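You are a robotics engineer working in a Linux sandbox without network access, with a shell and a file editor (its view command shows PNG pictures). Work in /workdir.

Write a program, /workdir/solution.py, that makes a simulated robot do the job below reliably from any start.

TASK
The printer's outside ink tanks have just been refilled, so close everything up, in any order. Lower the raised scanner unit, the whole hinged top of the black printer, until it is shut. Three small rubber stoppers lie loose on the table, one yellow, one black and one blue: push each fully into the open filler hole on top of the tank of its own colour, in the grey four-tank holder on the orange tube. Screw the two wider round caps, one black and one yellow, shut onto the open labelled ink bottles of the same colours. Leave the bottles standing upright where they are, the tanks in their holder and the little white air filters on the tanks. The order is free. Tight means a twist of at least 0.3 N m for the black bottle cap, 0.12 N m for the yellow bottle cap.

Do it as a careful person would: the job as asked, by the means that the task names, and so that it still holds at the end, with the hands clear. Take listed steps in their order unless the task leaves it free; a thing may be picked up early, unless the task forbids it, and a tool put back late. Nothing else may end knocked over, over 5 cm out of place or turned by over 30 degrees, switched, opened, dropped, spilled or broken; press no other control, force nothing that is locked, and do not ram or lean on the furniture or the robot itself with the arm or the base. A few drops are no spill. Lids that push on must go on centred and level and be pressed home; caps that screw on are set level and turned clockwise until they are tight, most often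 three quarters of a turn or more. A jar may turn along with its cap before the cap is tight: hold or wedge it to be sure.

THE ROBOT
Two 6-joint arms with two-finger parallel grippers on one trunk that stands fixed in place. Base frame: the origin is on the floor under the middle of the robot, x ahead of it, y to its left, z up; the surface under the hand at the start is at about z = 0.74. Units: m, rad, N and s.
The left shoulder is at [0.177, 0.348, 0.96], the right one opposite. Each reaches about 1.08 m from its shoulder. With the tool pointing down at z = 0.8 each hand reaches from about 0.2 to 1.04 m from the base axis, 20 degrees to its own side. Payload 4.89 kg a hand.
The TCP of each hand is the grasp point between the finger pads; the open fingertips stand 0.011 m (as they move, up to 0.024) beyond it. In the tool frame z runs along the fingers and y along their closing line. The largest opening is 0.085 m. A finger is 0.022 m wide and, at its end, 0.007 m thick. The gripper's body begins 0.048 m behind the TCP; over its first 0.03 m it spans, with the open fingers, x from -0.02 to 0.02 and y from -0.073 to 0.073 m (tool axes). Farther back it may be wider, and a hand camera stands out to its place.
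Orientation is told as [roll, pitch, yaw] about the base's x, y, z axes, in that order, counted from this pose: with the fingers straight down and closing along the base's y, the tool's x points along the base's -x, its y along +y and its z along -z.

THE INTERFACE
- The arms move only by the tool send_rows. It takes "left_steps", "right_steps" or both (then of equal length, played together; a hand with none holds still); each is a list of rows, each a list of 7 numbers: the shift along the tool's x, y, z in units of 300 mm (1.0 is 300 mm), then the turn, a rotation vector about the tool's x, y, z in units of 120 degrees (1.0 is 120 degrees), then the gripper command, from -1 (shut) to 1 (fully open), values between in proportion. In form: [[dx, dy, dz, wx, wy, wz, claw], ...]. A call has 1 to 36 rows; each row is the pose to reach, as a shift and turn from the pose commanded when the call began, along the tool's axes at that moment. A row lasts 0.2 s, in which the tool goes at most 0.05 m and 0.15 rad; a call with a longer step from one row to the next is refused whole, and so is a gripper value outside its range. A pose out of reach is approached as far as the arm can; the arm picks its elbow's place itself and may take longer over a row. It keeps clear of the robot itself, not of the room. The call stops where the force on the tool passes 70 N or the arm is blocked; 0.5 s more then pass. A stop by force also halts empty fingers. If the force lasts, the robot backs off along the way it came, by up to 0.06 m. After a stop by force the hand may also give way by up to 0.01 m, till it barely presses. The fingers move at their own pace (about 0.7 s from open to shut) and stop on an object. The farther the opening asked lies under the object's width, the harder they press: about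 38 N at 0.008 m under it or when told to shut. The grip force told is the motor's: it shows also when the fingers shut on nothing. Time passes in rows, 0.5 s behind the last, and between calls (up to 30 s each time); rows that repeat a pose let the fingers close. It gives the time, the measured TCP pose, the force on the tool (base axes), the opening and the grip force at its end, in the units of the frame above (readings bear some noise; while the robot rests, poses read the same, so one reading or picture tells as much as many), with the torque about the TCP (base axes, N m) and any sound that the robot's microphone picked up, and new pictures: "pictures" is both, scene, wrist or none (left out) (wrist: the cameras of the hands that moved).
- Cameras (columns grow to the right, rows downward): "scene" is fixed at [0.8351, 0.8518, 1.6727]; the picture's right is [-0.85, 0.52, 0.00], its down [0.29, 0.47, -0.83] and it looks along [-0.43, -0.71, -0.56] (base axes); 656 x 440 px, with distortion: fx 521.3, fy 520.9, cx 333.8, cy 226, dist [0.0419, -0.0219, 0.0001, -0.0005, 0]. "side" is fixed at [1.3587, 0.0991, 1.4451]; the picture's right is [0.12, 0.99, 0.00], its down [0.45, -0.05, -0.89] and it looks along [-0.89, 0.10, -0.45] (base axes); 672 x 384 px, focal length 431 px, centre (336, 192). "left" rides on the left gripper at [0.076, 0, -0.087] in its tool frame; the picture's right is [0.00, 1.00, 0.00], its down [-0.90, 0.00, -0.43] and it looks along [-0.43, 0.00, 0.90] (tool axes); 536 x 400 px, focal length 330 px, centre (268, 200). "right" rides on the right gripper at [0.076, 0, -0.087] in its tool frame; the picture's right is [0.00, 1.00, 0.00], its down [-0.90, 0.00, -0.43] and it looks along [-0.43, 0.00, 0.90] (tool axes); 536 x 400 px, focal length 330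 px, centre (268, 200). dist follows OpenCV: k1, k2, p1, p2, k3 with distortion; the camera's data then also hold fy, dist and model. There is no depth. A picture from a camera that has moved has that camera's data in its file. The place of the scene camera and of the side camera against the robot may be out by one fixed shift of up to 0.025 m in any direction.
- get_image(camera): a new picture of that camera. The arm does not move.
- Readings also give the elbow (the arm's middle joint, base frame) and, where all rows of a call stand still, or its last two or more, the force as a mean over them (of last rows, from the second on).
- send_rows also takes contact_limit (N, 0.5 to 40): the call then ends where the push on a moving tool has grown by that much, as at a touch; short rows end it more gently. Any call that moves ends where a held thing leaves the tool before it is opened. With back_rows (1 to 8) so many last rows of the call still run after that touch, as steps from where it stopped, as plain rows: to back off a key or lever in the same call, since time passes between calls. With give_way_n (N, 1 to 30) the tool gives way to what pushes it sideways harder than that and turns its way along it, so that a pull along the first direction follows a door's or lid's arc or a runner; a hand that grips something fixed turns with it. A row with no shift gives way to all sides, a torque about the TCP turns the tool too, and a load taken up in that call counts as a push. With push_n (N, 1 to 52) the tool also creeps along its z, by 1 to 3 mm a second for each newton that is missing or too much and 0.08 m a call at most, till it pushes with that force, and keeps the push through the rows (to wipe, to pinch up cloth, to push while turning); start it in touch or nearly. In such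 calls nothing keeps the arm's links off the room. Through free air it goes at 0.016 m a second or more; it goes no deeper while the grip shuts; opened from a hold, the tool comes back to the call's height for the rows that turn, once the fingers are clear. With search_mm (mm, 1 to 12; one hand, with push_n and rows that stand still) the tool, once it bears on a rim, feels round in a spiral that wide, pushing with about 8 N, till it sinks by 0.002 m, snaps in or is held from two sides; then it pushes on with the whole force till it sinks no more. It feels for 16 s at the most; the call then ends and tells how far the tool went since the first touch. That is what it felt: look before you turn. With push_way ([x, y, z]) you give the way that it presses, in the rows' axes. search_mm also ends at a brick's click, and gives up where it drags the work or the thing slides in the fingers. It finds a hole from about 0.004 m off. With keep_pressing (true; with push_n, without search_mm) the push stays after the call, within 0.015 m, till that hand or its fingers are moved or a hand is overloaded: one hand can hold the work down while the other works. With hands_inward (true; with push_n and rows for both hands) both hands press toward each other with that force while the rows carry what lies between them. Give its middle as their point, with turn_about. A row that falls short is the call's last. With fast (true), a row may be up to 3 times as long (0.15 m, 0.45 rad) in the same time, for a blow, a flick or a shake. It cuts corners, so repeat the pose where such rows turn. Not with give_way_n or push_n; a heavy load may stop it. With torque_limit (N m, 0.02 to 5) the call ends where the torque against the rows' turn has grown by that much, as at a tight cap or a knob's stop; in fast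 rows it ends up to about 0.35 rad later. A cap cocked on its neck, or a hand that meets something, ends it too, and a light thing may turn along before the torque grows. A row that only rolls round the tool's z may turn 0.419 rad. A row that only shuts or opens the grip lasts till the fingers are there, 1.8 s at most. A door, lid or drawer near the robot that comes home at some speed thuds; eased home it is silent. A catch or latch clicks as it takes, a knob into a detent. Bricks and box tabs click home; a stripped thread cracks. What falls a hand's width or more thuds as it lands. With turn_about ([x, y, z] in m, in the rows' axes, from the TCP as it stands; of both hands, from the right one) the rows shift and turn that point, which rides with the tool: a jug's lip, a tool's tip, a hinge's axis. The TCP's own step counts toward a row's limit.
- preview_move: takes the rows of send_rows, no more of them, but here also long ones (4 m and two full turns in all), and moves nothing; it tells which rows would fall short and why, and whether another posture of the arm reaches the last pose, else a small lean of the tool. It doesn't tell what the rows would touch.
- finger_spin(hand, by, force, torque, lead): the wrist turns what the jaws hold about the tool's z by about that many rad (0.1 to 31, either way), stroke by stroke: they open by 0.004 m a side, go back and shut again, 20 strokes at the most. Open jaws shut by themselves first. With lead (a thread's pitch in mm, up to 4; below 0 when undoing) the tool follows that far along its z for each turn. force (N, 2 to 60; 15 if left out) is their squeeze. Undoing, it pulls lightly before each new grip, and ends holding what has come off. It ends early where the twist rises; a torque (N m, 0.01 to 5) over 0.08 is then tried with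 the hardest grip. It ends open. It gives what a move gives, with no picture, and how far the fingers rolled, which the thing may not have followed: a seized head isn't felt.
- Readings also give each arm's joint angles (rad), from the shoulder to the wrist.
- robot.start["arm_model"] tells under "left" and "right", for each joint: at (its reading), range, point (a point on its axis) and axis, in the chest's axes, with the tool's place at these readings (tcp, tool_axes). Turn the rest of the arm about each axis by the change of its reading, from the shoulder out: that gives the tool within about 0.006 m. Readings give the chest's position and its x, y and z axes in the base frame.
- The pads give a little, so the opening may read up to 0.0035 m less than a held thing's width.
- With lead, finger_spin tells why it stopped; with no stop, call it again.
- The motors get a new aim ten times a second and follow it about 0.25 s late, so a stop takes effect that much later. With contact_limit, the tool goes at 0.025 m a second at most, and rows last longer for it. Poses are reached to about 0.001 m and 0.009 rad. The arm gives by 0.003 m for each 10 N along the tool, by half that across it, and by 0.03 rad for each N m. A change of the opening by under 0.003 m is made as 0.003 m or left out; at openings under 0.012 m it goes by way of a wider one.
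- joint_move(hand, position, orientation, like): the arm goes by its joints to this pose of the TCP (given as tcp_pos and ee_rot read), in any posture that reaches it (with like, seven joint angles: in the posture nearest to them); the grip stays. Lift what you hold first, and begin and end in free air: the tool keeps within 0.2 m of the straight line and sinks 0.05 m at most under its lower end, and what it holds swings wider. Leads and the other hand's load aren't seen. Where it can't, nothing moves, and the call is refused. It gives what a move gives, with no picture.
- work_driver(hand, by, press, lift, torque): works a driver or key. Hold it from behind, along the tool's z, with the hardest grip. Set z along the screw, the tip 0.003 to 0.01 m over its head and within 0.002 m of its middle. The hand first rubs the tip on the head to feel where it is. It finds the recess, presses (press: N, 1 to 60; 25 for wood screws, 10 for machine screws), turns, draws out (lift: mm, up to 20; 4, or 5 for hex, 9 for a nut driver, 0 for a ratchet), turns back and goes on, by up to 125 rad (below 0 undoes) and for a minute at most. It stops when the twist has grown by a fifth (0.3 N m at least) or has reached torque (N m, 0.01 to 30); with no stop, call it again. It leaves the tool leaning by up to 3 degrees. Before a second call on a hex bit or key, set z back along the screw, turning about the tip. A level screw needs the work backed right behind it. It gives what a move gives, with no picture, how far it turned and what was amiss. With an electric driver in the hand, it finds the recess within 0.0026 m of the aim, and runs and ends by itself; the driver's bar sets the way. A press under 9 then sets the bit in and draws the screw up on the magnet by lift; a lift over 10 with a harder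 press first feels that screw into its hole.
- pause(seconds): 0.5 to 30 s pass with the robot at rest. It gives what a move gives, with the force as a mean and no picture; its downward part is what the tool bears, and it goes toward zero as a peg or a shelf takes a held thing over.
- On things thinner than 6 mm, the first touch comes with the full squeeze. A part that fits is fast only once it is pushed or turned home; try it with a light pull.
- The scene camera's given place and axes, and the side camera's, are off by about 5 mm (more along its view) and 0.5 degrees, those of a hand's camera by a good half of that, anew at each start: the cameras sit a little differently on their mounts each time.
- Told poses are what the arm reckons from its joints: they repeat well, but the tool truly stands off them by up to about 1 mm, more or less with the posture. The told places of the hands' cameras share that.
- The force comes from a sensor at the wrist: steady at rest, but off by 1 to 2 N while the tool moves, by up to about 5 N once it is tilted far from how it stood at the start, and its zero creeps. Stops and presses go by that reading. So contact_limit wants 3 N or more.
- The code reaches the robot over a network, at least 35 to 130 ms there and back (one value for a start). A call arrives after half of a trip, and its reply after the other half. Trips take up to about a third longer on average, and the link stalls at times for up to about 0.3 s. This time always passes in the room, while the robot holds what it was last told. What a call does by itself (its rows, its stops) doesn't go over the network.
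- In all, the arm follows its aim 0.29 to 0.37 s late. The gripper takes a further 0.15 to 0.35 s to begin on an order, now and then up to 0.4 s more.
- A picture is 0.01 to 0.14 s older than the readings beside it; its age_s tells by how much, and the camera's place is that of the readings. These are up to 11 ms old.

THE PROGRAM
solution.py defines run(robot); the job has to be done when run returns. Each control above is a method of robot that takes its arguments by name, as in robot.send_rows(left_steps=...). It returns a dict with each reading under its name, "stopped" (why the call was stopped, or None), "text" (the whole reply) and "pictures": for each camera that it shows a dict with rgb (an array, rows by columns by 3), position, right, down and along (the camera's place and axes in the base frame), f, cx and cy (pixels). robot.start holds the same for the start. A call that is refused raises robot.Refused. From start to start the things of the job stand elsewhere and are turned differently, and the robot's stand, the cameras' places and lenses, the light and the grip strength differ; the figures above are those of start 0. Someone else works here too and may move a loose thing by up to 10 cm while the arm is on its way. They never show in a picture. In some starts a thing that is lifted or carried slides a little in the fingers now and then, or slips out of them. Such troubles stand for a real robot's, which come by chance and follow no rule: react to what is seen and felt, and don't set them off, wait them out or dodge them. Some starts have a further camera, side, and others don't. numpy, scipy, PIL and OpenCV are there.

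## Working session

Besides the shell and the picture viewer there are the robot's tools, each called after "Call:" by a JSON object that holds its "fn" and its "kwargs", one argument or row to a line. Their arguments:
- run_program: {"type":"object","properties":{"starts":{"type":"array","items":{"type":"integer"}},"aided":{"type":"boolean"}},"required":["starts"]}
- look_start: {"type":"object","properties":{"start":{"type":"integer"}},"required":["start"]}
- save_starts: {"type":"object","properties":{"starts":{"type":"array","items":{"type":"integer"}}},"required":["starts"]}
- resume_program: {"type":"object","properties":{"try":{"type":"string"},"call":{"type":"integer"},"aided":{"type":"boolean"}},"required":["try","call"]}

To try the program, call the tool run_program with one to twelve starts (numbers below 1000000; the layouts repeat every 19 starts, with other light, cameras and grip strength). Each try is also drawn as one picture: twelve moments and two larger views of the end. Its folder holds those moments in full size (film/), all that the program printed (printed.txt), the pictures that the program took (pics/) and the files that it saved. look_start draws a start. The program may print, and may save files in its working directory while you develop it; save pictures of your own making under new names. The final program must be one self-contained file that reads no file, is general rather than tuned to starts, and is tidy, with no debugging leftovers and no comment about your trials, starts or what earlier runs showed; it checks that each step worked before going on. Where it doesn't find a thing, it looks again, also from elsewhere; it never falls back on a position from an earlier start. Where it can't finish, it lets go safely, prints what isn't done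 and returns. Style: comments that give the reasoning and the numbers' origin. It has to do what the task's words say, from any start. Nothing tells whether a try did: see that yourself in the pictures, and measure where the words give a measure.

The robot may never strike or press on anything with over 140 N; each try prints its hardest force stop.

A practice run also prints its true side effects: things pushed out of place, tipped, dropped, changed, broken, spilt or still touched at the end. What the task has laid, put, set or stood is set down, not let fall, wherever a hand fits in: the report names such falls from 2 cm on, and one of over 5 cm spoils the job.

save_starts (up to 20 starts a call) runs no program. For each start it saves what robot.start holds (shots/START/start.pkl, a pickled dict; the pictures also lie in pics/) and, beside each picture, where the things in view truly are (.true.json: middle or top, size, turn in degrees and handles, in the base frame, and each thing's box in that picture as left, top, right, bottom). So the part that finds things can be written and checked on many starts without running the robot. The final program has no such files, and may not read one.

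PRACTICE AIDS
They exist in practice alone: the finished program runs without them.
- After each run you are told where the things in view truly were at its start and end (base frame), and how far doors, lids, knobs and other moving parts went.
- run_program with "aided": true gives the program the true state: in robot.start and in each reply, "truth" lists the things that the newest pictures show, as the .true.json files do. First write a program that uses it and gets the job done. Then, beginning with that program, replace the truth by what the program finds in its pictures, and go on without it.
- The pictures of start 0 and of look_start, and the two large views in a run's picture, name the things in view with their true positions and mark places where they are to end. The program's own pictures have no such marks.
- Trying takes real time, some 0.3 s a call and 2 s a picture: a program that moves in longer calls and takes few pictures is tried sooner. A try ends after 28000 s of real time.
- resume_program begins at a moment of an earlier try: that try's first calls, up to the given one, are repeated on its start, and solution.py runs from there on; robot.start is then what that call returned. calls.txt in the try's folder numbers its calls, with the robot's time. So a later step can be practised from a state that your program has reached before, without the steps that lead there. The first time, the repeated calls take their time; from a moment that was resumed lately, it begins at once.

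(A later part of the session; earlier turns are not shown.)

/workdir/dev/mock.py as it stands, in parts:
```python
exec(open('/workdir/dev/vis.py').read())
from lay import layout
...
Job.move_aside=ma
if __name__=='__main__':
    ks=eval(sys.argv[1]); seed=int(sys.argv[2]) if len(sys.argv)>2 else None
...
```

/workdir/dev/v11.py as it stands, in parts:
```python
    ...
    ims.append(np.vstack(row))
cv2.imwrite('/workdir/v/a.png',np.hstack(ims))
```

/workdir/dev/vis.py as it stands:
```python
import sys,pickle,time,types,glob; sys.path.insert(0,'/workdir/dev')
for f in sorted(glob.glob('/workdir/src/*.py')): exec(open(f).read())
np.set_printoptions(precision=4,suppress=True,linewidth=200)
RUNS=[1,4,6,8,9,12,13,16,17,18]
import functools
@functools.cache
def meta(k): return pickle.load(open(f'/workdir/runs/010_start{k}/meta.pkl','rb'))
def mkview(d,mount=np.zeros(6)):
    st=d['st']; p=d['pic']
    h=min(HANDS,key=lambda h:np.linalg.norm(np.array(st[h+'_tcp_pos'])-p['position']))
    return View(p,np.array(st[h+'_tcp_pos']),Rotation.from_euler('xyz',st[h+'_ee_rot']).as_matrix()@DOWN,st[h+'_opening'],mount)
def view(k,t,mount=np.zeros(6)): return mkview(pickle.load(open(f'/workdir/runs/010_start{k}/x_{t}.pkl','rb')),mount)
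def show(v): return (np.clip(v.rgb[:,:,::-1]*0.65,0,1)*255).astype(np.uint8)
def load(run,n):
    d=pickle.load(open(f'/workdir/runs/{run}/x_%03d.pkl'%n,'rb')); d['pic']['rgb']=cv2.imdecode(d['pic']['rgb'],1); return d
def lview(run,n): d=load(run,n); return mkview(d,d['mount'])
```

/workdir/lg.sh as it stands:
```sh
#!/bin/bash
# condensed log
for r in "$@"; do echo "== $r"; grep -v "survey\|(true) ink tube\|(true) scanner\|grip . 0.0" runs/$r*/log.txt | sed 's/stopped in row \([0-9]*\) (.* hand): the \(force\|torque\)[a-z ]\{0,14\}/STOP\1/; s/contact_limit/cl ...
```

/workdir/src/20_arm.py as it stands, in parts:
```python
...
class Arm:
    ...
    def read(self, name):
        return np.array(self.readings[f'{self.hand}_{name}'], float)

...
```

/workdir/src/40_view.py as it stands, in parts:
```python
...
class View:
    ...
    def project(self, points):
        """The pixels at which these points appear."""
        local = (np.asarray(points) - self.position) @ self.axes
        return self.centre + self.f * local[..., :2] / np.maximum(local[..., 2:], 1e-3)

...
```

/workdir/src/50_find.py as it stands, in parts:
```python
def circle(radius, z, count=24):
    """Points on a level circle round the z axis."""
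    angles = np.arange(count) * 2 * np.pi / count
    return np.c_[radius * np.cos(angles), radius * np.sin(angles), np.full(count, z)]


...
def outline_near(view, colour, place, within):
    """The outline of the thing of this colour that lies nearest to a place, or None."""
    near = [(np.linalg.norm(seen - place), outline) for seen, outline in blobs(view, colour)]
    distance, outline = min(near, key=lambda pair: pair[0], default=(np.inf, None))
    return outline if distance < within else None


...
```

Call:
{"fn": "run_program", "kwargs": {
  "starts": [24,26,27,28,29,30],
  "aided": true
}}

```text
start 24: the program ran to its end; ended at 653 s after 372 calls; force stops 0; side effects: none; picture: runs/032_start24/film.png
truly, at the start (base frame, m): scanner unit middle [1.004, 0.29, 0.987], turned to 31.3 degrees (shut 0.0, open 50.0); cyan tank stopper middle [0.38, 0.0, 0.748], turned -90.0 degrees; cyan ink tank middle [0.603, -0.002, 0.782], turned -90.0 degrees; yellow tank stopper middle [0.42, 0.07, 0.748], turned -90.0 degrees; yellow ink tank middle [0.558, 0.042, 0.782], turned -90.0 degrees; black tank stopper middle [0.44, -0.06, 0.748], turned -90.0 degrees; black ink tank middle [0.558, -0.002, 0.782], turned -90.0 degrees; black ink bottle middle [0.389, -0.305, 0.801], turned -85.0 degrees; yellow ink bottle middle [0.365, 0.293, 0.801], turned 162.0 degrees
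truly, at the end (base frame, m): scanner unit middle [0.969, 0.29, 0.91], turned to 0.2 degrees (shut 0.0, open 50.0); cyan tank stopper middle [0.603, -0.002, 0.825], turned -95.0 degrees; cyan ink tank middle [0.603, -0.002, 0.782], turned -90.0 degrees; yellow tank stopper middle [0.446, 0.03, 0.749], turned -129.0 degrees; yellow ink tank middle [0.558, 0.042, 0.782], turned -90.0 degrees; black tank stopper middle [0.559, -0.002, 0.825], turned -85.0 degrees; black ink tank middle [0.559, -0.002, 0.782], turned -90.0 degrees; black ink bottle middle [0.389, -0.304, 0.801], turned -86.0 degrees; yellow ink bottle middle [0.366, 0.293, 0.801], turned 163.0 degrees; spray bottle trigger middle [0.605, 0.637, 0.965], turned to -0.0 degrees (shut 0.0, open 20.0)
truly, parts that move: scanner unit turns from 0 (shut) to 50 (open) degrees: 31.3 at the start, 0.1 to 31.3 on the way, 0.2 at the end; spray bottle trigger turns from 0 (shut) to 20 (open) degrees: -0 at the start, -0 to -0 on the way, -0 at the end; computer power button slides from 0 (shut) to 2 (open) mm: -0 at the start, -0 to -0 on the way, -0 at the end; document lid turns from 0 (shut) to 100 (open) degrees: -0 at the start, -0 to -0 on the way, -0 at the end; minus key slides from 0 (shut) to 1 (open) mm: -0 at the start, -0 to -0 on the way, -0 at the end; copy key slides from 0 (shut) to 1 (open) mm: -0 at the start, -0 to -0 on the way, -0 at the end; plus key slides from 0 (shut) to 1 (open) mm: -0 at the start, -0 to -0 on the way, -0 at the end; test key slides from 0 (shut) to 1 (open) mm: -0 at the start, -0 to -0 on the way, -0 at the end
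the yellow stopper: the yellow stopper has slipped
the yellow stopper: the fingers did not get hold of the yellow stopper
the yellow stopper: the fingers did not get hold of the yellow stopper
the yellow stopper: the fingers did not get hold of the yellow stopper
the yellow stopper: the fingers did not get hold of the yellow stopper
Not done: the yellow stopper

start 26: the program ran to its end; ended at 586 s after 334 calls; force stops 0; side effects: none; picture: runs/032_start26/film.png
truly, at the start (base frame, m): scanner unit middle [1.054, 0.29, 0.987], turned to 31.3 degrees (shut 0.0, open 50.0); cyan tank stopper middle [0.43, 0.0, 0.748], turned -90.0 degrees; cyan ink tank middle [0.653, -0.002, 0.782], turned -90.0 degrees; yellow tank stopper middle [0.47, 0.07, 0.748], turned -90.0 degrees; yellow ink tank middle [0.608, 0.042, 0.782], turned -90.0 degrees; black tank stopper middle [0.49, -0.06, 0.748], turned -90.0 degrees; black ink tank middle [0.608, -0.002, 0.782], turned -90.0 degrees; black ink bottle middle [0.458, -0.35, 0.801], turned 18.0 degrees; yellow ink bottle middle [0.515, 0.231, 0.801], turned 26.0 degrees
truly, at the end (base frame, m): scanner unit middle [1.019, 0.29, 0.91], turned to 0.2 degrees (shut 0.0, open 50.0); cyan tank stopper middle [0.653, -0.001, 0.825], turned -94.0 degrees; cyan ink tank middle [0.653, -0.001, 0.782], turned -90.0 degrees; yellow tank stopper middle [0.608, 0.042, 0.825], turned -94.0 degrees; yellow ink tank middle [0.608, 0.042, 0.782], turned -90.0 degrees; black tank stopper middle [0.609, -0.002, 0.825], turned -85.0 degrees; black ink tank middle [0.609, -0.002, 0.782], turned -90.0 degrees; black ink bottle middle [0.457, -0.349, 0.801], turned 17.0 degrees; yellow ink bottle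 middle [0.516, 0.232, 0.801], turned 27.0 degrees
truly, parts that move: scanner unit turns from 0 (shut) to 50 (open) degrees: 31.3 at the start, 0.1 to 31.3 on the way, 0.2 at the end; start key slides from 0 (shut) to 1 (open) mm: -0 at the start, -0 to -0 on the way, -0 at the end; stop key slides from 0 (shut) to 1 (open) mm: -0 at the start, -0 to -0 on the way, -0 at the end; menu key slides from 0 (shut) to 1 (open) mm: -0 at the start, -0 to -0 on the way, -0 at the end; document lid turns from 0 (shut) to 100 (open) degrees: -0 at the start, -0 to -0 on the way, -0 at the end; minus key slides from 0 (shut) to 1 (open) mm: -0 at the start, -0 to -0 on the way, -0 at the end; copy key slides from 0 (shut) to 1 (open) mm: -0 at the start, -0 to -0 on the way, -0 at the end; plus key slides from 0 (shut) to 1 (open) mm: -0 at the start, -0 to -0 on the way, -0 at the end
the blue stopper: the cyan stopper has slipped
the yellow stopper: the left hand did not get to [0.605 0.047 0.92 ]: stopped in row 4 (left hand): the held thing left the tool; the commanded pose is now the measured one
All done.

start 27: the program ran to its end; ended at 925 s after 580 calls; force stops 0; side effects: none; picture: runs/032_start27/film.png
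truly, at the start (base frame, m): scanner unit middle [0.954, 0.339, 0.987], turned to 31.3 degrees (shut 0.0, open 50.0); cyan tank stopper middle [0.33, 0.05, 0.748], turned -90.0 degrees; cyan ink tank middle [0.553, 0.048, 0.782], turned -90.0 degrees; yellow tank stopper middle [0.37, 0.12, 0.748], turned -90.0 degrees; yellow ink tank middle [0.508, 0.092, 0.782], turned -90.0 degrees; black tank stopper middle [0.39, -0.01, 0.748], turned -90.0 degrees; black ink tank middle [0.508, 0.048, 0.782], turned -90.0 degrees; black ink bottle middle [0.386, -0.195, 0.801], turned 66.0 degrees; yellow ink bottle middle [0.41, 0.056, 0.801], turned 116.0 degrees
truly, at the end (base frame, m): scanner unit middle [0.919, 0.339, 0.91], turned to 0.1 degrees (shut 0.0, open 50.0); cyan tank stopper middle [0.554, 0.048, 0.825], turned -95.0 degrees; cyan ink tank middle [0.554, 0.048, 0.782], turned -90.0 degrees; yellow tank stopper middle [0.51, 0.092, 0.825], turned -94.0 degrees; yellow ink tank middle [0.51, 0.092, 0.782], turned -90.0 degrees; black tank stopper middle [0.51, 0.048, 0.825], turned -85.0 degrees; black ink tank middle [0.51, 0.048, 0.782], turned -89.0 degrees; black ink bottle middle [0.387, -0.195, 0.801], turned 66.0 degrees; yellow ink bottle middle [0.412, 0.056, 0.801], turned 116.0 degrees; spray bottle trigger middle [0.555, 0.687, 0.965], turned to -0.0 degrees (shut 0.0, open 20.0)
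truly, parts that move: scanner unit turns from 0 (shut) to 50 (open) degrees: 31.3 at the start, 0.1 to 31.3 on the way, 0.1 at the end; spray bottle trigger turns from 0 (shut) to 20 (open) degrees: -0 at the start, -0 to -0 on the way, -0 at the end; start key slides from 0 (shut) to 1 (open) mm: -0 at the start, -0 to -0 on the way, -0 at the end; stop key slides from 0 (shut) to 1 (open) mm: -0 at the start, -0 to -0 on the way, -0 at the end; mouse button slides from 0 (shut) to 1 (open) mm: -0 at the start, -0 to -0 on the way, -0 at the end; document lid turns from 0 (shut) to 100 (open) degrees: -0 at the start, -0 to -0 on the way, -0 at the end; minus key slides from 0 (shut) to 1 (open) mm: -0 at the start, -0 to -0 on the way, -0 at the end; copy key slides from 0 (shut) to 1 (open) mm: -0 at the start, -0 to -0 on the way, -0 at the end
the blue stopper: the cyan stopper has slipped
the black cap: the black cap does not go on its bottle
All done.

start 28: the program ran to its end; ended at 493 s after 268 calls; force stops 0; side effects: none; picture: runs/032_start28/film.png
truly, at the start (base frame, m): scanner unit middle [1.004, 0.19, 0.987], turned to 31.3 degrees (shut 0.0, open 50.0); cyan tank stopper middle [0.38, -0.1, 0.748], turned -90.0 degrees; cyan ink tank middle [0.603, -0.102, 0.782], turned -90.0 degrees; yellow tank stopper middle [0.42, -0.03, 0.748], turned -90.0 degrees; yellow ink tank middle [0.558, -0.058, 0.782], turned -90.0 degrees; black tank stopper middle [0.44, -0.16, 0.748], turned -90.0 degrees; black ink tank middle [0.558, -0.102, 0.782], turned -90.0 degrees; black ink bottle middle [0.429, -0.395, 0.801], turned 11.0 degrees; yellow ink bottle middle [0.539, 0.1, 0.801], turned 14.0 degrees; spray bottle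 trigger middle [0.605, 0.537, 0.965], turned to -0.0 degrees (shut 0.0, open 20.0)
truly, at the end (base frame, m): scanner unit middle [0.969, 0.19, 0.91], turned to 0.2 degrees (shut 0.0, open 50.0); cyan tank stopper middle [0.603, -0.101, 0.825], turned -97.0 degrees; cyan ink tank middle [0.603, -0.101, 0.782], turned -92.0 degrees; yellow tank stopper middle [0.56, -0.056, 0.825], turned -96.0 degrees; yellow ink tank middle [0.56, -0.056, 0.782], turned -92.0 degrees; black tank stopper middle [0.558, -0.1, 0.825], turned -87.0 degrees; black ink tank middle [0.558, -0.1, 0.782], turned -92.0 degrees; black ink bottle middle [0.43, -0.394, 0.801], turned 13.0 degrees; yellow ink bottle middle [0.541, 0.102, 0.801], turned 15.0 degrees; spray bottle trigger middle [0.605, 0.537, 0.965], turned to -0.0 degrees (shut 0.0, open 20.0)
truly, parts that move: scanner unit turns from 0 (shut) to 50 (open) degrees: 31.3 at the start, 0.1 to 31.3 on the way, 0.2 at the end; spray bottle trigger turns from 0 (shut) to 20 (open) degrees: -0 at the start, -0 to -0 on the way, -0 at the end; computer power button slides from 0 (shut) to 2 (open) mm: -0 at the start, -0 to -0 on the way, -0 at the end; start key slides from 0 (shut) to 1 (open) mm: -0 at the start, -0 to -0 on the way, -0 at the end; stop key slides from 0 (shut) to 1 (open) mm: -0 at the start, -0 to -0 on the way, -0 at the end; document lid turns from 0 (shut) to 100 (open) degrees: -0 at the start, -0 to -0 on the way, -0 at the end; minus key slides from 0 (shut) to 1 (open) mm: -0 at the start, -0 to -0 on the way, -0 at the end; copy key slides from 0 (shut) to 1 (open) mm: -0 at the start, -0 to -0 on the way, -0 at the end
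All done.

start 29: the program ran to its end; ended at 466 s after 267 calls; force stops 0; side effects: none; picture: runs/032_start29/film.png
truly, at the start (base frame, m): scanner unit middle [0.954, 0.239, 0.987], turned to 31.3 degrees (shut 0.0, open 50.0); cyan tank stopper middle [0.33, -0.05, 0.748], turned -90.0 degrees; cyan ink tank middle [0.552, -0.052, 0.782], turned -90.0 degrees; yellow tank stopper middle [0.37, 0.02, 0.748], turned -90.0 degrees; yellow ink tank middle [0.508, -0.008, 0.782], turned -90.0 degrees; black tank stopper middle [0.39, -0.11, 0.748], turned -90.0 degrees; black ink tank middle [0.508, -0.052, 0.782], turned -90.0 degrees; black ink bottle middle [0.477, -0.268, 0.801], turned -46.0 degrees; yellow ink bottle middle [0.364, 0.244, 0.801], turned -104.0 degrees; spray bottle trigger middle [0.555, 0.587, 0.965], turned to -0.0 degrees (shut 0.0, open 20.0); air filter middle [0.519, -0.042, 0.83], turned -90.0 degrees; air filter middle [0.541, -0.042, 0.83], turned -90.0 degrees; air filter middle [0.519, -0.018, 0.83], turned -90.0 degrees; air filter middle [0.541, -0.018, 0.83], turned -90.0 degrees
truly, at the end (base frame, m): scanner unit middle [0.919, 0.239, 0.91], turned to 0.2 degrees (shut 0.0, open 50.0); cyan tank stopper middle [0.554, -0.053, 0.825], turned -95.0 degrees; cyan ink tank middle [0.554, -0.053, 0.782], turned -90.0 degrees; yellow tank stopper middle [0.51, -0.009, 0.825], turned -94.0 degrees; yellow ink tank middle [0.51, -0.009, 0.782], turned -90.0 degrees; black tank stopper middle [0.509, -0.053, 0.825], turned -85.0 degrees; black ink tank middle [0.509, -0.053, 0.782], turned -90.0 degrees; black ink bottle middle [0.477, -0.268, 0.801], turned -46.0 degrees; yellow ink bottle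 middle [0.365, 0.244, 0.801], turned -104.0 degrees; spray bottle trigger middle [0.555, 0.587, 0.965], turned to -0.0 degrees (shut 0.0, open 20.0)
truly, parts that move: scanner unit turns from 0 (shut) to 50 (open) degrees: 31.3 at the start, 0.1 to 31.3 on the way, 0.2 at the end; spray bottle trigger turns from 0 (shut) to 20 (open) degrees: -0 at the start, -0 to -0 on the way, -0 at the end; computer power button slides from 0 (shut) to 2 (open) mm: -0 at the start, -0 to -0 on the way, -0 at the end; start key slides from 0 (shut) to 1 (open) mm: -0 at the start, -0 to -0 on the way, -0 at the end; stop key slides from 0 (shut) to 1 (open) mm: -0 at the start, -0 to -0 on the way, -0 at the end; scan key slides from 0 (shut) to 1 (open) mm: -0 at the start, -0 to -0 on the way, -0 at the end; document lid turns from 0 (shut) to 100 (open) degrees: -0 at the start, -0 to -0 on the way, -0 at the end; minus key slides from 0 (shut) to 1 (open) mm: -0 at the start, -0 to -0 on the way, -0 at the end
All done.

start 30: the program ran to its end; ended at 469 s after 263 calls; force stops 0; side effects: none; picture: runs/032_start30/film.png
truly, at the start (base frame, m): scanner unit middle [1.004, 0.239, 0.987], turned to 31.3 degrees (shut 0.0, open 50.0); cyan tank stopper middle [0.38, -0.05, 0.748], turned -90.0 degrees; cyan ink tank middle [0.602, -0.052, 0.782], turned -90.0 degrees; yellow tank stopper middle [0.42, 0.02, 0.748], turned -90.0 degrees; yellow ink tank middle [0.558, -0.008, 0.782], turned -90.0 degrees; black tank stopper middle [0.44, -0.11, 0.748], turned -90.0 degrees; black ink tank middle [0.558, -0.052, 0.782], turned -90.0 degrees; black ink bottle middle [0.479, -0.258, 0.801], turned 37.0 degrees; yellow ink bottle middle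 [0.429, 0.357, 0.801], turned 8.0 degrees; spray bottle trigger middle [0.605, 0.587, 0.965], turned to -0.0 degrees (shut 0.0, open 20.0); air filter middle [0.569, -0.042, 0.83], turned -90.0 degrees
truly, at the end (base frame, m): scanner unit middle [0.969, 0.239, 0.91], turned to 0.2 degrees (shut 0.0, open 50.0); cyan tank stopper middle [0.603, -0.052, 0.825], turned -95.0 degrees; cyan ink tank middle [0.603, -0.052, 0.782], turned -90.0 degrees; yellow tank stopper middle [0.559, -0.008, 0.825], turned -95.0 degrees; yellow ink tank middle [0.559, -0.008, 0.782], turned -90.0 degrees; black tank stopper middle [0.559, -0.052, 0.825], turned -86.0 degrees; black ink tank middle [0.559, -0.052, 0.782], turned -90.0 degrees; black ink bottle middle [0.48, -0.259, 0.801], turned 37.0 degrees; yellow ink bottle middle [0.43, 0.358, 0.801], turned 10.0 degrees; spray bottle trigger middle [0.605, 0.587, 0.965], turned to -0.0 degrees (shut 0.0, open 20.0)
truly, parts that move: scanner unit turns from 0 (shut) to 50 (open) degrees: 31.3 at the start, 0 to 31.3 on the way, 0.2 at the end; spray bottle trigger turns from 0 (shut) to 20 (open) degrees: -0 at the start, -0 to -0 on the way, -0 at the end; computer power button slides from 0 (shut) to 2 (open) mm: -0 at the start, -0 to -0 on the way, -0 at the end; stop key slides from 0 (shut) to 1 (open) mm: -0 at the start, -0 to -0 on the way, -0 at the end; power key slides from 0 (shut) to 1 (open) mm: -0 at the start, -0 to -0 on the way, -0 at the end; control panel turns from 0 (shut) to 72 (open) degrees: 57 at the start, 56.9 to 57 on the way, 56.9 at the end; document lid turns from 0 (shut) to 100 (open) degrees: -0 at the start, -0 to -0 on the way, -0 at the end; copy key slides from 0 (shut) to 1 (open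) mm: -0 at the start, -0 to -0 on the way, -0 at the end
All done.
```

```bash
cd /workdir; for k in 24 26 27; do echo "=== $k"; grep -B9 -A4 "TROUBLE.*\(slipped\|held thing\)" runs/032_start$k/log.txt | sed 's/  */ /g' | cut -c1-190 | grep -v "tanks\|survey"; done; echo; grep -h "in hand.*stopper" runs/032*/log.txt | sed 's/  */ /g'
```

```text
=== 24
 112.8 #78 (true) black tank stopper [0.559, -0.002, 0.825] tilt 0 [0.816, 0.833]
 121.2 #82 fit 3 cost 2.99 miss 0.43 shift [0.0, -1.1] angle 136
 121.2 #82 measured left yellow stopper [0.4201, 0.0697] err [0.1, -0.3] angle 136 tilt 0 mount [-0.5, -0.8, -0.0, 0.8, 0.2, 1.5]
 128.1 #88 PICK left yellow stopper
 135.7 #91 fit 1 cost 0.70 miss 0.31 shift [-0.1, 0.2] angle 136
 138.5 #93 l {'contact_limit': 7} [0.4169 0.073 0.7755] yaw 0.81 F [0.3 0.3 0. ] Tz 0.03 op 0.016 
 140.0 #94 grip l 0 -> 0.0036 [0.4168 0.073 0.7755] [0.2 0.1 0.1]
 141.7 #95 l {} [0.4173 0.0732 0.9197] yaw 0.81 F [0. 0.1 0. ] Tz 0.0 op 0.0 stopped in row 4 (left hand): the held thing left th heard: thud
 141.7 #95 TROUBLE the yellow stopper has slipped
 141.7 #95 RECOVER 
 144.2 #97 (true) yellow tank stopper [0.446, 0.031, 0.749] tilt 50 [0.734, 0.764]
 153.4 #104 CAP black
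=== 26
 14.1 #10 PLUG cyan
 38.3 #24 fit 6 cost 4.95 miss 0.22 shift [-0.9, -3.3] angle -48
 38.3 #24 measured left cyan stopper [0.4295, 0.001] err [-0.5, 1.0] angle -48 tilt 0 mount [4.3, -2.2, -4.2, 2.1, -0.7, 0.7]
 45.7 #30 PICK left cyan stopper
 48.4 #32 fit 1 cost 0.52 miss 0.31 shift [0.0, -0.2] angle -48
 51.2 #34 l {'contact_limit': 7} [ 0.4326 -0.0018 0.7759] yaw 0.73 F [0.8 0.2 0.3] Tz 0.03 op 0.016 
 52.5 #35 grip l 0 -> 0.004 [ 0.4326 -0.0016 0.7762] [0.1 0.4 1.2]
 53.6 #36 l {} [ 0.4328 -0.0022 0.8577] yaw 0.73 F [ 0.3 -0.3 -0.2] Tz -0.01 op 0.0 stopped in row 3 (left hand): the held thing left th
 53.6 #36 TROUBLE the cyan stopper has slipped
 53.6 #36 RECOVER 
 57.5 #39 (true) cyan tank stopper [0.426, 0.005, 0.748] tilt 0 [0.74, 0.757]
 66.8 #46 PLUG black
--
 120.3 #79 (true) black tank stopper [0.609, -0.002, 0.825] tilt 0 [0.816, 0.833]
 128.7 #83 fit 3 cost 2.99 miss 0.62 shift [0.7, -0.4] angle 138
 128.7 #83 measured left yellow stopper [0.4693, 0.0711] err [-0.7, 1.1] angle 138 tilt 0 mount [4.6, -2.2, -5.1, 2.2, -1.0, 0.8]
 135.5 #89 PICK left yellow stopper
 143.1 #92 fit 1 cost 0.66 miss 0.28 shift [0.1, -0.2] angle 138
 145.9 #94 l {'contact_limit': 7} [0.4659 0.0744 0.7757] yaw 0.85 F [ 0. -0.4 0.3] Tz 0.02 op 0.0164 
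 147.4 #95 grip l 0 -> 0.0036 [0.4659 0.0744 0.7753] [ 0.3 -0.3 0.4]
 150.2 #97 l {} [0.5955 0.0482 0.9202] yaw 0.81 F [ 0. -0.2 0.9] Tz -0.02 op 0.0 stopped in row 4 (left hand): the held thing left th heard: thud
 150.2 #97 TROUBLE the left hand did not get to [0.605 0.047 0.92 ]: stopped in row 4 (left hand): the held thing left the tool; the commanded pose is now the measured one
 150.2 #97 RECOVER 
 153.2 #99 (true) yellow tank stopper [0.519, 0.06, 0.748] tilt 0 [0.74, 0.757]
 162.7 #106 CAP black
=== 27
 39.7 #25 measured left cyan stopper [0.33, 0.0501] err [0.0, 0.1] angle -45 tilt 0 mount [-2.0, -0.7, 0.6, 0.6, -0.9, -2.2]
 54.5 #37 neck 3 0.77 [1.9, -0.1]
 54.5 #37 bottle left yellow bottle [0.4099, 0.0559] err [-0.1, -0.1]
 54.5 #37 PICK left cyan stopper
 61.9 #40 fit 1 cost 0.27 miss 0.10 shift [-0.0, 0.2] angle -45
 64.7 #42 l {'contact_limit': 7} [0.3336 0.047 0.7763] yaw 0.79 F [ 0.4 -0.1 -0.5] Tz -0.01 op 0.016 
 66.0 #43 grip l 0 -> 0.0039 [0.3335 0.0471 0.7763] [ 0.5 0.2 -0.5]
 67.2 #44 l {} [0.3327 0.0473 0.902 ] yaw 0.79 F [ 0.3 -0.1 -0.5] Tz -0.04 op 0.0 stopped in row 4 (left hand): the held thing left th
 67.2 #44 TROUBLE the cyan stopper has slipped
 67.2 #44 RECOVER 
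 70.6 #47 (true) cyan tank stopper [0.338, 0.041, 0.748] tilt 0 [0.74, 0.757]
 80.0 #54 PLUG black

 54.6 #38 in hand cyan stopper [-0.1, 5.4, 29.1] tilt 1
 96.2 #67 in hand black stopper [0.5, 4.5, 27.1] tilt 2
 103.6 #68 in hand black stopper [-0.7, 4.8, 27.4] tilt 5
 524.4 #295 in hand cyan stopper [0.3, 5.3, 26.9] tilt 5
 568.4 #324 in hand yellow stopper [1.2, -5.2, 28.5] tilt 1
 159.5 #106 in hand black stopper [0.2, 5.2, 26.0] tilt 2
 243.1 #158 in hand yellow stopper [-0.6, -4.9, 27.6] tilt 2
 762.2 #491 in hand cyan stopper [-1.4, 4.2, 27.2] tilt 2
 58.7 #38 in hand cyan stopper [-0.8, 4.8, 27.5] tilt 3
 102.3 #67 in hand black stopper [-0.1, 4.8, 26.2] tilt 2
 151.3 #97 in hand yellow stopper [-0.2, -4.8, 27.1] tilt 1
 56.7 #38 in hand cyan stopper [-1.0, 5.0, 26.9] tilt 1
 98.4 #67 in hand black stopper [-0.2, 4.8, 27.2] tilt 0
 145.7 #97 in hand yellow stopper [-0.4, -4.6, 27.6] tilt 6
 57.7 #38 in hand cyan stopper [-0.2, 5.4, 27.1] tilt 3
 99.8 #67 in hand black stopper [-0.8, 4.2, 26.4] tilt 2
 147.8 #97 in hand yellow stopper [0.3, -4.6, 27.0] tilt 1
```

```bash
cd /workdir && grep -H "in hand.*cap" runs/02[1-3]*/log.txt runs/032*/log.txt | sed 's/  */ /g; s/runs.//; s/log.txt://'; ./lg.sh 032_start27 | awk '/CAP black/{c++} c==1' | head -90 | grep -v grip
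```

```text
021_start19/ 179.2 #126 in hand black cap [0.4, -0.0, 17.9] tilt 0
021_start19/ 308.6 #196 in hand yellow cap [1.8, 1.6, 18.2] tilt 0
021_start19/ 400.2 #249 in hand yellow cap [1.3, 1.0, 18.8] tilt 1
021_start19/ 462.4 #290 in hand yellow cap [1.1, 1.5, 18.5] tilt 0
021_start19/ 525.4 #331 in hand yellow cap [1.2, 0.5, 17.5] tilt 0
021_start22/ 261.6 #179 in hand black cap [-0.3, 0.7, 14.4] tilt 0
021_start22/ 383.8 #248 in hand yellow cap [0.4, 0.1, 18.1] tilt 0
023_start19/ 181.1 #129 in hand black cap [0.1, 0.8, 18.0] tilt 0
023_start19/ 321.5 #205 in hand yellow cap [1.6, 0.7, 19.6] tilt 0
023_start20/ 225.4 #153 in hand black cap [0.1, -0.4, 18.7] tilt 0
023_start20/ 369.6 #229 in hand yellow cap [-0.8, -0.3, 17.2] tilt 0
023_start21/ 279.2 #190 in hand black cap [0.3, -0.4, 17.7] tilt 0
023_start21/ 417.0 #266 in hand yellow cap [-0.8, 0.1, 18.2] tilt 0
023_start23/ 235.0 #154 in hand black cap [-0.9, 0.9, 18.5] tilt 0
023_start23/ 400.7 #245 in hand yellow cap [0.3, 1.6, 18.3] tilt 1
023_start24/ 181.4 #128 in hand black cap [-1.2, -0.3, 18.2] tilt 0
023_start24/ 323.4 #206 in hand yellow cap [1.2, -0.1, 18.2] tilt 0
023_start25/ 309.7 #198 in hand black cap [1.4, 0.5, 18.3] tilt 0
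023_start25/ 466.9 #287 in hand yellow cap [0.4, -0.2, 18.2] tilt 0
032_start24/ 190.5 #127 in hand black cap [-0.6, 0.7, 18.6] tilt 0
032_start24/ 336.4 #202 in hand yellow cap [0.6, -0.4, 18.3] tilt 0
032_start26/ 200.0 #129 in hand black cap [-0.0, 0.7, 18.5] tilt 0
032_start26/ 349.1 #210 in hand yellow cap [1.5, 1.0, 18.7] tilt 0
032_start27/ 291.2 #189 in hand black cap [-0.5, 1.0, 18.0] tilt 0
032_start27/ 483.6 #325 in hand yellow cap [0.9, -0.3, 18.6] tilt 0
032_start27/ 813.7 #527 in hand black cap [0.7, -1.2, 18.3] tilt 0
032_start28/ 198.7 #127 in hand black cap [1.8, -0.3, 18.1] tilt 0
032_start28/ 345.2 #204 in hand yellow cap [0.8, -0.0, 18.0] tilt 0
032_start29/ 182.6 #126 in hand black cap [0.1, 0.1, 18.1] tilt 0
032_start29/ 327.7 #203 in hand yellow cap [0.3, -1.5, 18.4] tilt 0
032_start30/ 185.7 #126 in hand black cap [0.1, 0.3, 18.7] tilt 0
032_start30/ 330.5 #201 in hand yellow cap [0.4, 1.5, 18.1] tilt 0
 255.4 #167 CAP black
 265.7 #171 (true) yellow tank stopper [0.51, 0.092, 0.825] tilt 0 [0.816, 0.833]
 270.2 #175 fit 3 cost 2.77 miss 0.20 shift [-2.4, -2.5] angle -2
 270.2 #175 measured right black cap [0.3295, -0.1306] err [-0.5, -0.6] angle -2 tilt 0 mount [3.4, -0.9, 0.2, 1.0, 3.6, 0.3]
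 276.6 #181 neck 3 0.64 [-2.6, 0.4]
 276.6 #181 bottle right black bottle [0.3854, -0.1956] err [-0.6, -0.6]
 276.6 #181 PICK right black cap
 283.0 #183 fit 1 cost 0.53 miss 0.37 shift [0.6, 0.0] angle -2
 285.8 #185 r {'cl': 7} [ 0.3297 -0.1304 0.7664] yaw 0.00 F [0.3 0.3 0.9] Tz 0.05 op 0.0364 
 291.2 #189 (true) black bottle cap [0.405, -0.172, 0.902] tilt 0 [0.894, 0.91]
 291.2 #189 in hand black cap [-0.5, 1.0, 18.0] tilt 0
 291.2 #189 neck 1 0.73 [0.5, 0.7]
 295.4 #192 r {'push_n': 5} [ 0.3819 -0.1932 0.8935] yaw 0.85 F [0.5 0.4 1.1] Tz 0.05 op 0.0235 
 299.4 #195 r {'push_n': 5} [ 0.3854 -0.1952 0.8908] yaw 0.85 F [0.6 0.3 1. ] Tz 0.03 op 0.0235 
 303.5 #198 r {'push_n': 5} [ 0.3869 -0.1939 0.8903] yaw 0.85 F [ 0.6 -0.4 1.3] Tz 0.03 op 0.0235 
 307.5 #201 r {'push_n': 5} [ 0.3838 -0.1972 0.8901] yaw 0.85 F [0.4 0.4 0.2] Tz 0.02 op 0.0235 
 311.6 #204 r {'push_n': 5} [ 0.387 -0.1955 0.8892] yaw 0.85 F [0.3 0.3 1.8] Tz 0.04 op 0.0235 
 315.6 #207 r {'push_n': 5} [ 0.3856 -0.1942 0.8907] yaw 0.85 F [0.3 0. 0.5] Tz 0.02 op 0.0235 
 319.6 #210 r {'push_n': 5} [ 0.3862 -0.1966 0.892 ] yaw 0.85 F [0.3 0.2 1. ] Tz 0.01 op 0.0235 
 323.7 #213 r {'push_n': 5} [ 0.3838 -0.1958 0.8895] yaw 0.85 F [0.2 0.6 6.7] Tz 0.02 op 0.0235 
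 327.7 #216 r {'push_n': 5} [ 0.3883 -0.1944 0.8893] yaw 0.85 F [-0.3 -0.3 6. ] Tz 0.02 op 0.0235 
 331.8 #219 r {'push_n': 5} [ 0.3867 -0.192 0.8893] yaw 0.84 F [-0.1 0. 4.9] Tz 0.04 op 0.0235 
 335.8 #222 r {'push_n': 5} [ 0.3849 -0.1983 0.8894] yaw 0.85 F [-0.1 0.7 6.6] Tz 0.06 op 0.0235 
 339.9 #225 r {'push_n': 5} [ 0.382 -0.1962 0.8892] yaw 0.85 F [-0.2 0.2 1.8] Tz 0.03 op 0.0235 
 343.9 #228 r {'push_n': 5} [ 0.3883 -0.1933 0.8893] yaw 0.85 F [0.1 0.4 1.5] Tz 0.03 op 0.0235 
 348.0 #231 r {'push_n': 5} [ 0.3828 -0.1983 0.8895] yaw 0.85 F [0.2 0.2 1.1] Tz 0.04 op 0.0235 
 352.1 #234 r {'push_n': 5} [ 0.3899 -0.1931 0.8897] yaw 0.85 F [0.4 0.3 1.1] Tz 0.03 op 0.0235 
 356.1 #237 r {'push_n': 5} [ 0.3874 -0.1906 0.8905] yaw 0.85 F [0.6 0.3 1. ] Tz 0.03 op 0.0235 
 360.2 #240 r {'push_n': 5} [ 0.3837 -0.2005 0.8908] yaw 0.85 F [ 0.7 -0.1 1.4] Tz 0.04 op 0.0235 
 364.2 #243 r {'push_n': 5} [ 0.3812 -0.1984 0.8904] yaw 0.85 F [0.2 0.1 1.1] Tz 0.04 op 0.0235 
 368.2 #246 r {'push_n': 5} [ 0.3895 -0.1915 0.892 ] yaw 0.85 F [0.4 0. 0.7] Tz 0.04 op 0.0235 
 372.3 #249 r {'push_n': 5} [ 0.3811 -0.1991 0.8904] yaw 0.85 F [0.2 0. 0.9] Tz 0.04 op 0.0235 
 376.4 #252 r {'push_n': 5} [ 0.3913 -0.192 0.8905] yaw 0.85 F [ 0.2 -0.3 1.4] Tz 0.02 op 0.0235 
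 380.4 #255 r {'push_n': 5} [ 0.3887 -0.1897 0.8928] yaw 0.85 F [0.9 0.8 1.3] Tz 0.02 op 0.0235 
 384.4 #258 r {'push_n': 5} [ 0.3814 -0.2013 0.8895] yaw 0.85 F [0.7 0. 1. ] Tz 0.04 op 0.0235 
 388.5 #261 r {'push_n': 5} [ 0.3794 -0.199 0.8923] yaw 0.85 F [0.5 0. 1.2] Tz 0.03 op 0.0235 
 392.6 #264 r {'push_n': 5} [ 0.3912 -0.1893 0.8892] yaw 0.85 F [ 0. -0.7 4.4] Tz 0.04 op 0.0235 
 392.6 #264 TROUBLE the black cap does not go on its bottle
 392.6 #264 RECOVER 
 392.6 #264 SET_DOWN right
 399.2 #268 r {'cl': 6} [ 0.4198 -0.0694 0.7664] yaw 0.01 F [0.7 0.1 1.5] Tz 0.04 op 0.0235 STOP1
 417.7 #280 CAP yellow
 426.8 #283 (true) black bottle cap [0.42, -0.069, 0.748] tilt 0 [0.74, 0.756]
 431.2 #287 fit 3 cost 1.52 miss 0.23 shift [1.6, -0.9] angle 10
 431.2 #287 measured left yellow cap [0.3099, 0.2497] err [-0.1, -0.3] angle 10 tilt 0 mount [-2.3, -0.8, 0.4, 0.8, 0.1, -3.9]
 438.2 #293 neck 3 0.76 [0.1, -0.1]
 438.2 #293 bottle left yellow bottle [0.4101, 0.0559] err [0.1, -0.1]
 438.2 #293 MOVE_ASIDE yellow cap left
 438.2 #293 PICK left yellow cap
 444.6 #296 fit 1 cost 0.38 miss 0.28 shift [0.2, -0.4] angle 10
 447.4 #298 l {'cl': 7} [0.3097 0.2498 0.7691] yaw 0.00 F [-0.5 -0.3 0.3] Tz 0.0 op 0.0361 
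 450.1 #300 SET_DOWN left
 456.0 #303 l {'cl': 6} [ 0.3553 -0.0492 0.7685] yaw 0.00 F [-0.1 0.3 0.7] Tz 0.02 op 0.0235 STOP1
 461.5 #307 (true) yellow bottle cap [0.355, -0.05, 0.748] tilt 0 [0.74, 0.756]
 465.9 #311 fit 3 cost 1.26 miss 0.21 shift [5.5, 0.7] angle -10
 465.9 #311 measured left yellow cap [0.3555, -0.0493] err [0.5, 0.7] angle -10 tilt 0 mount [-2.4, -0.7, 0.3, 0.8, 0.7, -3.3]
 472.6 #317 neck 3 0.73 [-0.1, 0.0]
 472.6 #317 bottle left yellow bottle [0.41, 0.0559] err [-0.0, -0.1]
 472.6 #317 PICK left yellow cap
 475.7 #319 fit 1 cost 0.48 miss 0.34 shift [0.3, -0.1] angle -10
 478.5 #321 l {'cl': 7} [ 0.356 -0.0492 0.7663] yaw 0.00 F [ 0.3 -0.3 0.2] Tz 0.01 op 0.0364 
 483.6 #325 (true) yellow bottle cap [0.429, 0.078, 0.901] tilt 0 [0.893, 0.91]
 483.6 #325 in hand yellow cap [0.9, -0.3, 18.6] tilt 0
 483.6 #325 neck 1 0.81 [0.3, 0.6]
 487.8 #328 l {'push_n': 5} [0.4081 0.0588 0.8891] yaw 0.85 F [-0.6 0. 5.2] Tz 0.0 op 0.0235 
 491.9 #331 l {'push_n': 5} [0.4096 0.0559 0.8892] yaw 0.85 F [-0.5 0.6 5.7] Tz 0.03 op 0.0235 
 495.9 #334 l {'push_n': 5} [0.4114 0.0568 0.8798] yaw 0.85 F [-0.1 -0.1 2.1] Tz 0.02 op 0.0235 
 498.1 #336 TIGHTEN left yellow
 510.2 #339 r {'cl': 8} [0.4053 0.0559 0.8051] yaw -0.01 F [-1.7 1. -0.9] Tz -0.09 op 0.07 
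 519.1 #343 l {'cl': 8} [0.4096 0.056 0.8761] yaw 0.85 F [-0.5 -0.8 0.5] Tz 0.01 op 0.0364 
 522.1 #345 yaw 0.85 Tz 0.00 [ 1.2 -1.6 0.6]
 525.7 #346 l {'tl': 0.06, 'push_n': 6} [0.4099 0.0559 0.8761] yaw 0.39 F [ 0.5 -0.4 0.4] Tz 0.01 op 0.0235 STOP9
 527.2 #347 yaw 0.39 Tz 0.02 [ 0.3 -0.5 -0.2]
 529.5 #349 yaw 0.35 Tz 0.05 [ 0.2 -0.7 -0.1]
 531.9 #351 yaw 0.31 Tz 0.03 [-0.5 -0.6 0.1]
 534.3 #353 yaw 0.27 Tz 0.04 [ 0. -0.9 0.6]
 536.6 #355 yaw 0.23 Tz 0.01 [-0.3 -0.2 0. ]
 539.0 #357 yaw 0.19 Tz 0.03 [ 0. -0.3 -0.2]
 541.4 #359 yaw 0.15 Tz 0.02 [-0.2 -0.4 -0.5]
 543.8 #361 yaw 0.11 Tz 0.04 [-0.2 -0.3 0.3]
 546.1 #363 yaw 0.07 Tz 0.03 [ 0.1 -0.3 -0.1]
 548.5 #365 yaw 0.03 Tz 0.04 [-0.2 -0.3 -0.8]
 550.9 #367 yaw -0.01 Tz 0.03 [ 0.2 0. -0.7]
 553.2 #369 yaw -0.05 Tz 0.03 [-0.5 0.6 -0.1]
 555.6 #371 yaw -0.09 Tz 0.05 [-0.2 -0.5 0.2]
```

```bash
cd /workdir && ./lg.sh 032_start24 | awk '$1>430' | head -50; ./lg.sh 032_start24 | awk '$1>50 && $1<75'
```

```text
== 032_start24
 430.5 #247 yaw -0.33 Tz 0.17 [ 0. -0.3 -0.2]
 432.9 #249 yaw -0.37 Tz 0.20 [ 0. -0.3 -0.2]
 446.9 #255 SHUT_SCANNER 
 449.6 #257 plate None
 451.9 #259 plate [0.8622 0.2951 1.0893]
 465.3 #262 l {'cl': 12} [0.8142 0.2941 0.9642] yaw 0.00 F [0.6 2. 1.6] Tz -0.21 op 0.0 STOP30eard: thud
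 470.3 #265 PLUG yellow
 480.7 #270 (true) yellow bottle cap [0.366, 0.293, 0.859] tilt 0 [0.851, 0.867]
 484.9 #272 fit 3 cost 3.42 miss 0.66 shift [0.2, 0.3] angle -32
 484.9 #272 fit 3 cost 3.66 miss 0.54 shift [-0.6, 0.0] angle -7
 484.9 #272 fit 3 cost 4.01 miss 0.74 shift [-0.6, -0.7] angle 38
 484.9 #272 fit 3 cost 3.97 miss 0.93 shift [-0.0, -1.0] angle 62
 484.9 #272 fit 3 cost 3.91 miss 0.94 shift [0.1, -1.4] angle 74
 484.9 #272 fit 3 cost 3.64 miss 0.62 shift [0.5, -1.4] angle 103
 484.9 #272 measured left yellow stopper [0.4452, 0.0322] err [-0.8, 1.2] angle -32 tilt 0 mount [-0.7, -0.8, -0.3, 0.6, 1.2, 1.5]
 494.8 #278 tanks [[-0.1, -0.6], [-0.3, 0.9], [-1.3, -0.4], [-1.3, 1.3]] turn 0.010 [0.55, 0.55, 0.53, 0.55]
 494.8 #278 PICK left yellow stopper
 497.2 #280 fit 1 cost 0.87 miss 0.51 shift [-0.4, -0.3] angle -32
 500.2 #282 l {'cl': 7} [0.4484 0.03 0.7785] yaw -2.14 F [-0.2 0. 1.3] Tz 0.03 op 0.016 STOP1
 501.1 #283 TROUBLE the fingers did not get hold of the yellow stopper
 501.1 #283 RECOVER 
 513.5 #291 (true) black bottle cap [0.389, -0.304, 0.859] tilt 0 [0.851, 0.867]
 515.9 #293 PLUG yellow
 533.6 #301 fit 3 cost 3.29 miss 0.64 shift [-0.8, -0.4] angle -40
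 533.6 #301 fit 3 cost 3.66 miss 0.40 shift [-1.6, -0.6] angle -10
 533.6 #301 fit 3 cost 4.00 miss 0.71 shift [-1.7, -1.5] angle 37
 533.6 #301 fit 3 cost 4.35 miss 0.89 shift [-1.2, -1.8] angle 60
 533.6 #301 fit 3 cost 4.15 miss 0.76 shift [-0.5, -2.0] angle 117
 533.6 #301 fit 3 cost 3.83 miss 0.74 shift [-0.6, -2.1] angle 108
 533.6 #301 measured left yellow stopper [0.4451, 0.0322] err [-0.9, 1.2] angle -40 tilt 0 mount [-0.7, -0.8, -0.3, 0.7, 1.4, 1.5]
 543.4 #307 tanks [[-0.0, -0.9], [-0.3, 0.9], [-1.1, -0.6], [-1.1, 1.2]] turn 0.011 [0.55, 0.53, 0.56, 0.55]
 543.4 #307 PICK left yellow stopper
 545.7 #309 fit 1 cost 0.79 miss 0.49 shift [-0.0, -0.5] angle -40
 548.7 #311 l {'cl': 7} [0.4489 0.0293 0.7789] yaw -2.27 F [-0.1 -0.3 0.8] Tz 0.03 op 0.016 STOP1
 549.6 #312 TROUBLE the fingers did not get hold of the yellow stopper
 549.6 #312 RECOVER 
 564.5 #322 PLUG yellow
 582.2 #330 fit 3 cost 3.45 miss 0.65 shift [-0.8, -0.6] angle -37
 582.2 #330 fit 3 cost 3.83 miss 0.73 shift [-0.7, -0.3] angle -81
 582.2 #330 fit 3 cost 4.44 miss 0.88 shift [-1.1, -0.6] angle -61
 582.2 #330 fit 3 cost 4.46 miss 0.90 shift [-1.0, -2.3] angle 75
 582.2 #330 fit 3 cost 4.34 miss 0.68 shift [-1.1, -2.8] angle 59
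 582.2 #330 fit 3 cost 4.11 miss 0.70 shift [-0.7, -2.5] angle 96
 582.2 #330 measured left yellow stopper [0.4451, 0.0323] err [-0.9, 1.3] angle -37 tilt 0 mount [-0.7, -0.8, -0.3, 0.7, 1.5, 1.2]
 592.1 #336 tanks [[-0.3, -0.8], [-0.2, 1.0], [-1.3, -0.7], [-1.3, 1.0]] turn 0.006 [0.6, 0.54, 0.58, 0.57]
 592.1 #336 PICK left yellow stopper
 594.4 #338 fit 1 cost 0.81 miss 0.43 shift [-0.1, -0.5] angle -37
 597.3 #340 l {'cl': 7} [0.4488 0.0293 0.779 ] yaw -2.22 F [ 0.4 -0.2 1. ] Tz 0.02 op 0.016 STOP1
 598.2 #341 TROUBLE the fingers did not get hold of the yellow stopper
 51.3 #35 grip l 0 -> 0.0036 [ 0.3831 -0.0038 0.7765] [-0.1 0.2 1.6]
 54.6 #38 (true) cyan tank stopper [0.602, -0.002, 0.891] tilt 1 [0.882, 0.899]
 54.6 #38 in hand cyan stopper [-0.1, 5.4, 29.1] tilt 1
 54.6 #38 hole 0.73 [-0.2, 0.9]
 59.0 #41 l {'push_n': 15} [ 0.6062 -0.0062 0.8537] yaw 0.79 F [-0.1 -0.1 14.7] Tz 0.0 op 0.004 heard: snap
 60.5 #42 l {'push_n': 4} [ 0.6056 -0.0058 0.8541] yaw 0.79 F [ 0.3 -0.1 4.6] Tz 0.01 op 0.004 
 64.5 #45 grip l 0 -> 0.0 [ 0.6056 -0.0068 0.8701] [ 0. 0. -0.3]
 66.1 #46 l {'cl': 25} [ 0.6067 -0.0069 0.8565] yaw 0.79 F [-1.1 0.3 19.9] Tz -0.01 op 0.0 
 67.2 #47 PLUG black
 69.3 #49 (true) cyan tank stopper [0.602, -0.002, 0.825] tilt 0 [0.816, 0.833]
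```

```bash
cd /workdir && cat > dev/v15.py <<'E'
import pickle,glob,os
for r in sorted(glob.glob('runs/023*')+glob.glob('runs/021*')+glob.glob('runs/032*')):
    out=[]
    for f in sorted(glob.glob(r+'/x_*.pkl')):
        st=pickle.load(open(f,'rb'))['st']
        for h in ('left','right'):
            if 0.002<st[h+'_opening']<0.006 or 0.022<st[h+'_opening']<0.025: out.append((h[0],st[h+'_opening'],st[h+'_finger_force']))
    print(r[5:],out)
E
python dev/v15.py; grep -n "held thing" -B2 -A2 runs/032_start26/calls.txt | cut -c1-250
cat > dev/v13.py <<'E'
exec(open('/workdir/dev/vis.py').read())
def crop(run,n,name,col):
    d=load(run,n); v=mkview(d,d['mount']); t=[t for t in d['truth'] if t['name']==name]
    if not t: return np.zeros((240,240,3),np.uint8)
    u,w=v.project(np.array(t[0]['centre'])).astype(int)
    im=cv2.copyMakeBorder(show(v),30,30,30,30,0)[w:w+60,u:u+60]
    im=cv2.resize(im,(240,240),interpolation=cv2.INTER_CUBIC); cv2.putText(im,f"{n} {t[0]['tilt']} {t[0]['yaw']}",(3,14),0,0.5,(0,0,255))
    o=outline_near(v,col,np.array(t[0]['centre'][:2]),0.02)
    if o is not None:
        for p in o: cv2.circle(im,tuple(((p-[u-30,w-30]+0.5)*4).astype(int)),1,(255,0,0),-1)
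    return im
if __name__=='__main__':
  rows=[[crop('032_start24',n,'yellow tank stopper','yellow') for n in ns] for ns in ([268,270,272,280,297,299],[301,326,328,330,80,82])]
  cv2.imwrite('/workdir/v/a.png',np.vstack([np.hstack(r) for r in rows]))
E
python dev/v13.py
```

```text
021_start19 [('l', 0.0036, 33.7), ('l', 0.0036, 33.2), ('l', 0.0036, 33.6), ('l', 0.0236, 38.6), ('r', 0.0236, 38.3), ('r', 0.0236, 37.6), ('r', 0.0236, 37.6), ('r', 0.0236, 38.0)]
021_start22 [('l', 0.0036, 33.3), ('l', 0.0036, 33.1), ('l', 0.0036, 33.4), ('l', 0.0232, 37.6), ('l', 0.0232, 37.9)]
023_start19 [('l', 0.0036, 33.9), ('l', 0.0036, 33.3), ('l', 0.0036, 33.9), ('l', 0.0236, 37.5), ('r', 0.0236, 37.4)]
023_start20 [('l', 0.0035, 32.7), ('l', 0.0035, 32.2), ('l', 0.0035, 32.6), ('r', 0.0234, 36.9), ('r', 0.0234, 36.8)]
023_start21 [('l', 0.0037, 40.8), ('l', 0.0037, 40.5), ('l', 0.0037, 40.5), ('r', 0.0237, 44.7), ('r', 0.0237, 44.9)]
023_start23 [('l', 0.0036, 31.9), ('l', 0.0036, 31.1), ('l', 0.0036, 31.7), ('r', 0.0238, 35.6), ('r', 0.0238, 36.3)]
023_start24 [('l', 0.0036, 31.5), ('l', 0.0036, 31.3), ('l', 0.0232, 36.2), ('r', 0.0232, 35.5)]
023_start25 [('l', 0.0035, 29.4), ('l', 0.0035, 29.9), ('l', 0.0035, 29.5), ('r', 0.0237, 33.8), ('l', 0.0237, 33.8)]
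032_start24 [('l', 0.0036, 31.8), ('l', 0.0036, 31.6), ('l', 0.0236, 35.4), ('r', 0.0236, 35.5)]
032_start26 [('l', 0.0036, 30.2), ('l', 0.0236, 33.6), ('r', 0.0236, 34.1), ('l', 0.0036, 30.3), ('l', 0.0036, 29.6)]
032_start27 [('l', 0.0036, 28.9), ('l', 0.0036, 28.7), ('r', 0.0235, 32.7), ('l', 0.0235, 32.9), ('l', 0.0036, 28.6), ('l', 0.0235, 32.4)]
032_start28 [('l', 0.0036, 32.5), ('l', 0.0036, 31.6), ('l', 0.0036, 31.9), ('r', 0.0238, 35.9), ('r', 0.0238, 35.6)]
032_start29 [('l', 0.0036, 38.4), ('l', 0.0036, 38.4), ('l', 0.0036, 38.1), ('l', 0.0236, 42.7), ('r', 0.0236, 43.3)]
032_start30 [('l', 0.0034, 28.7), ('l', 0.0034, 28.6), ('l', 0.0034, 28.6), ('l', 0.0236, 32.8), ('r', 0.0236, 32.9)]
```

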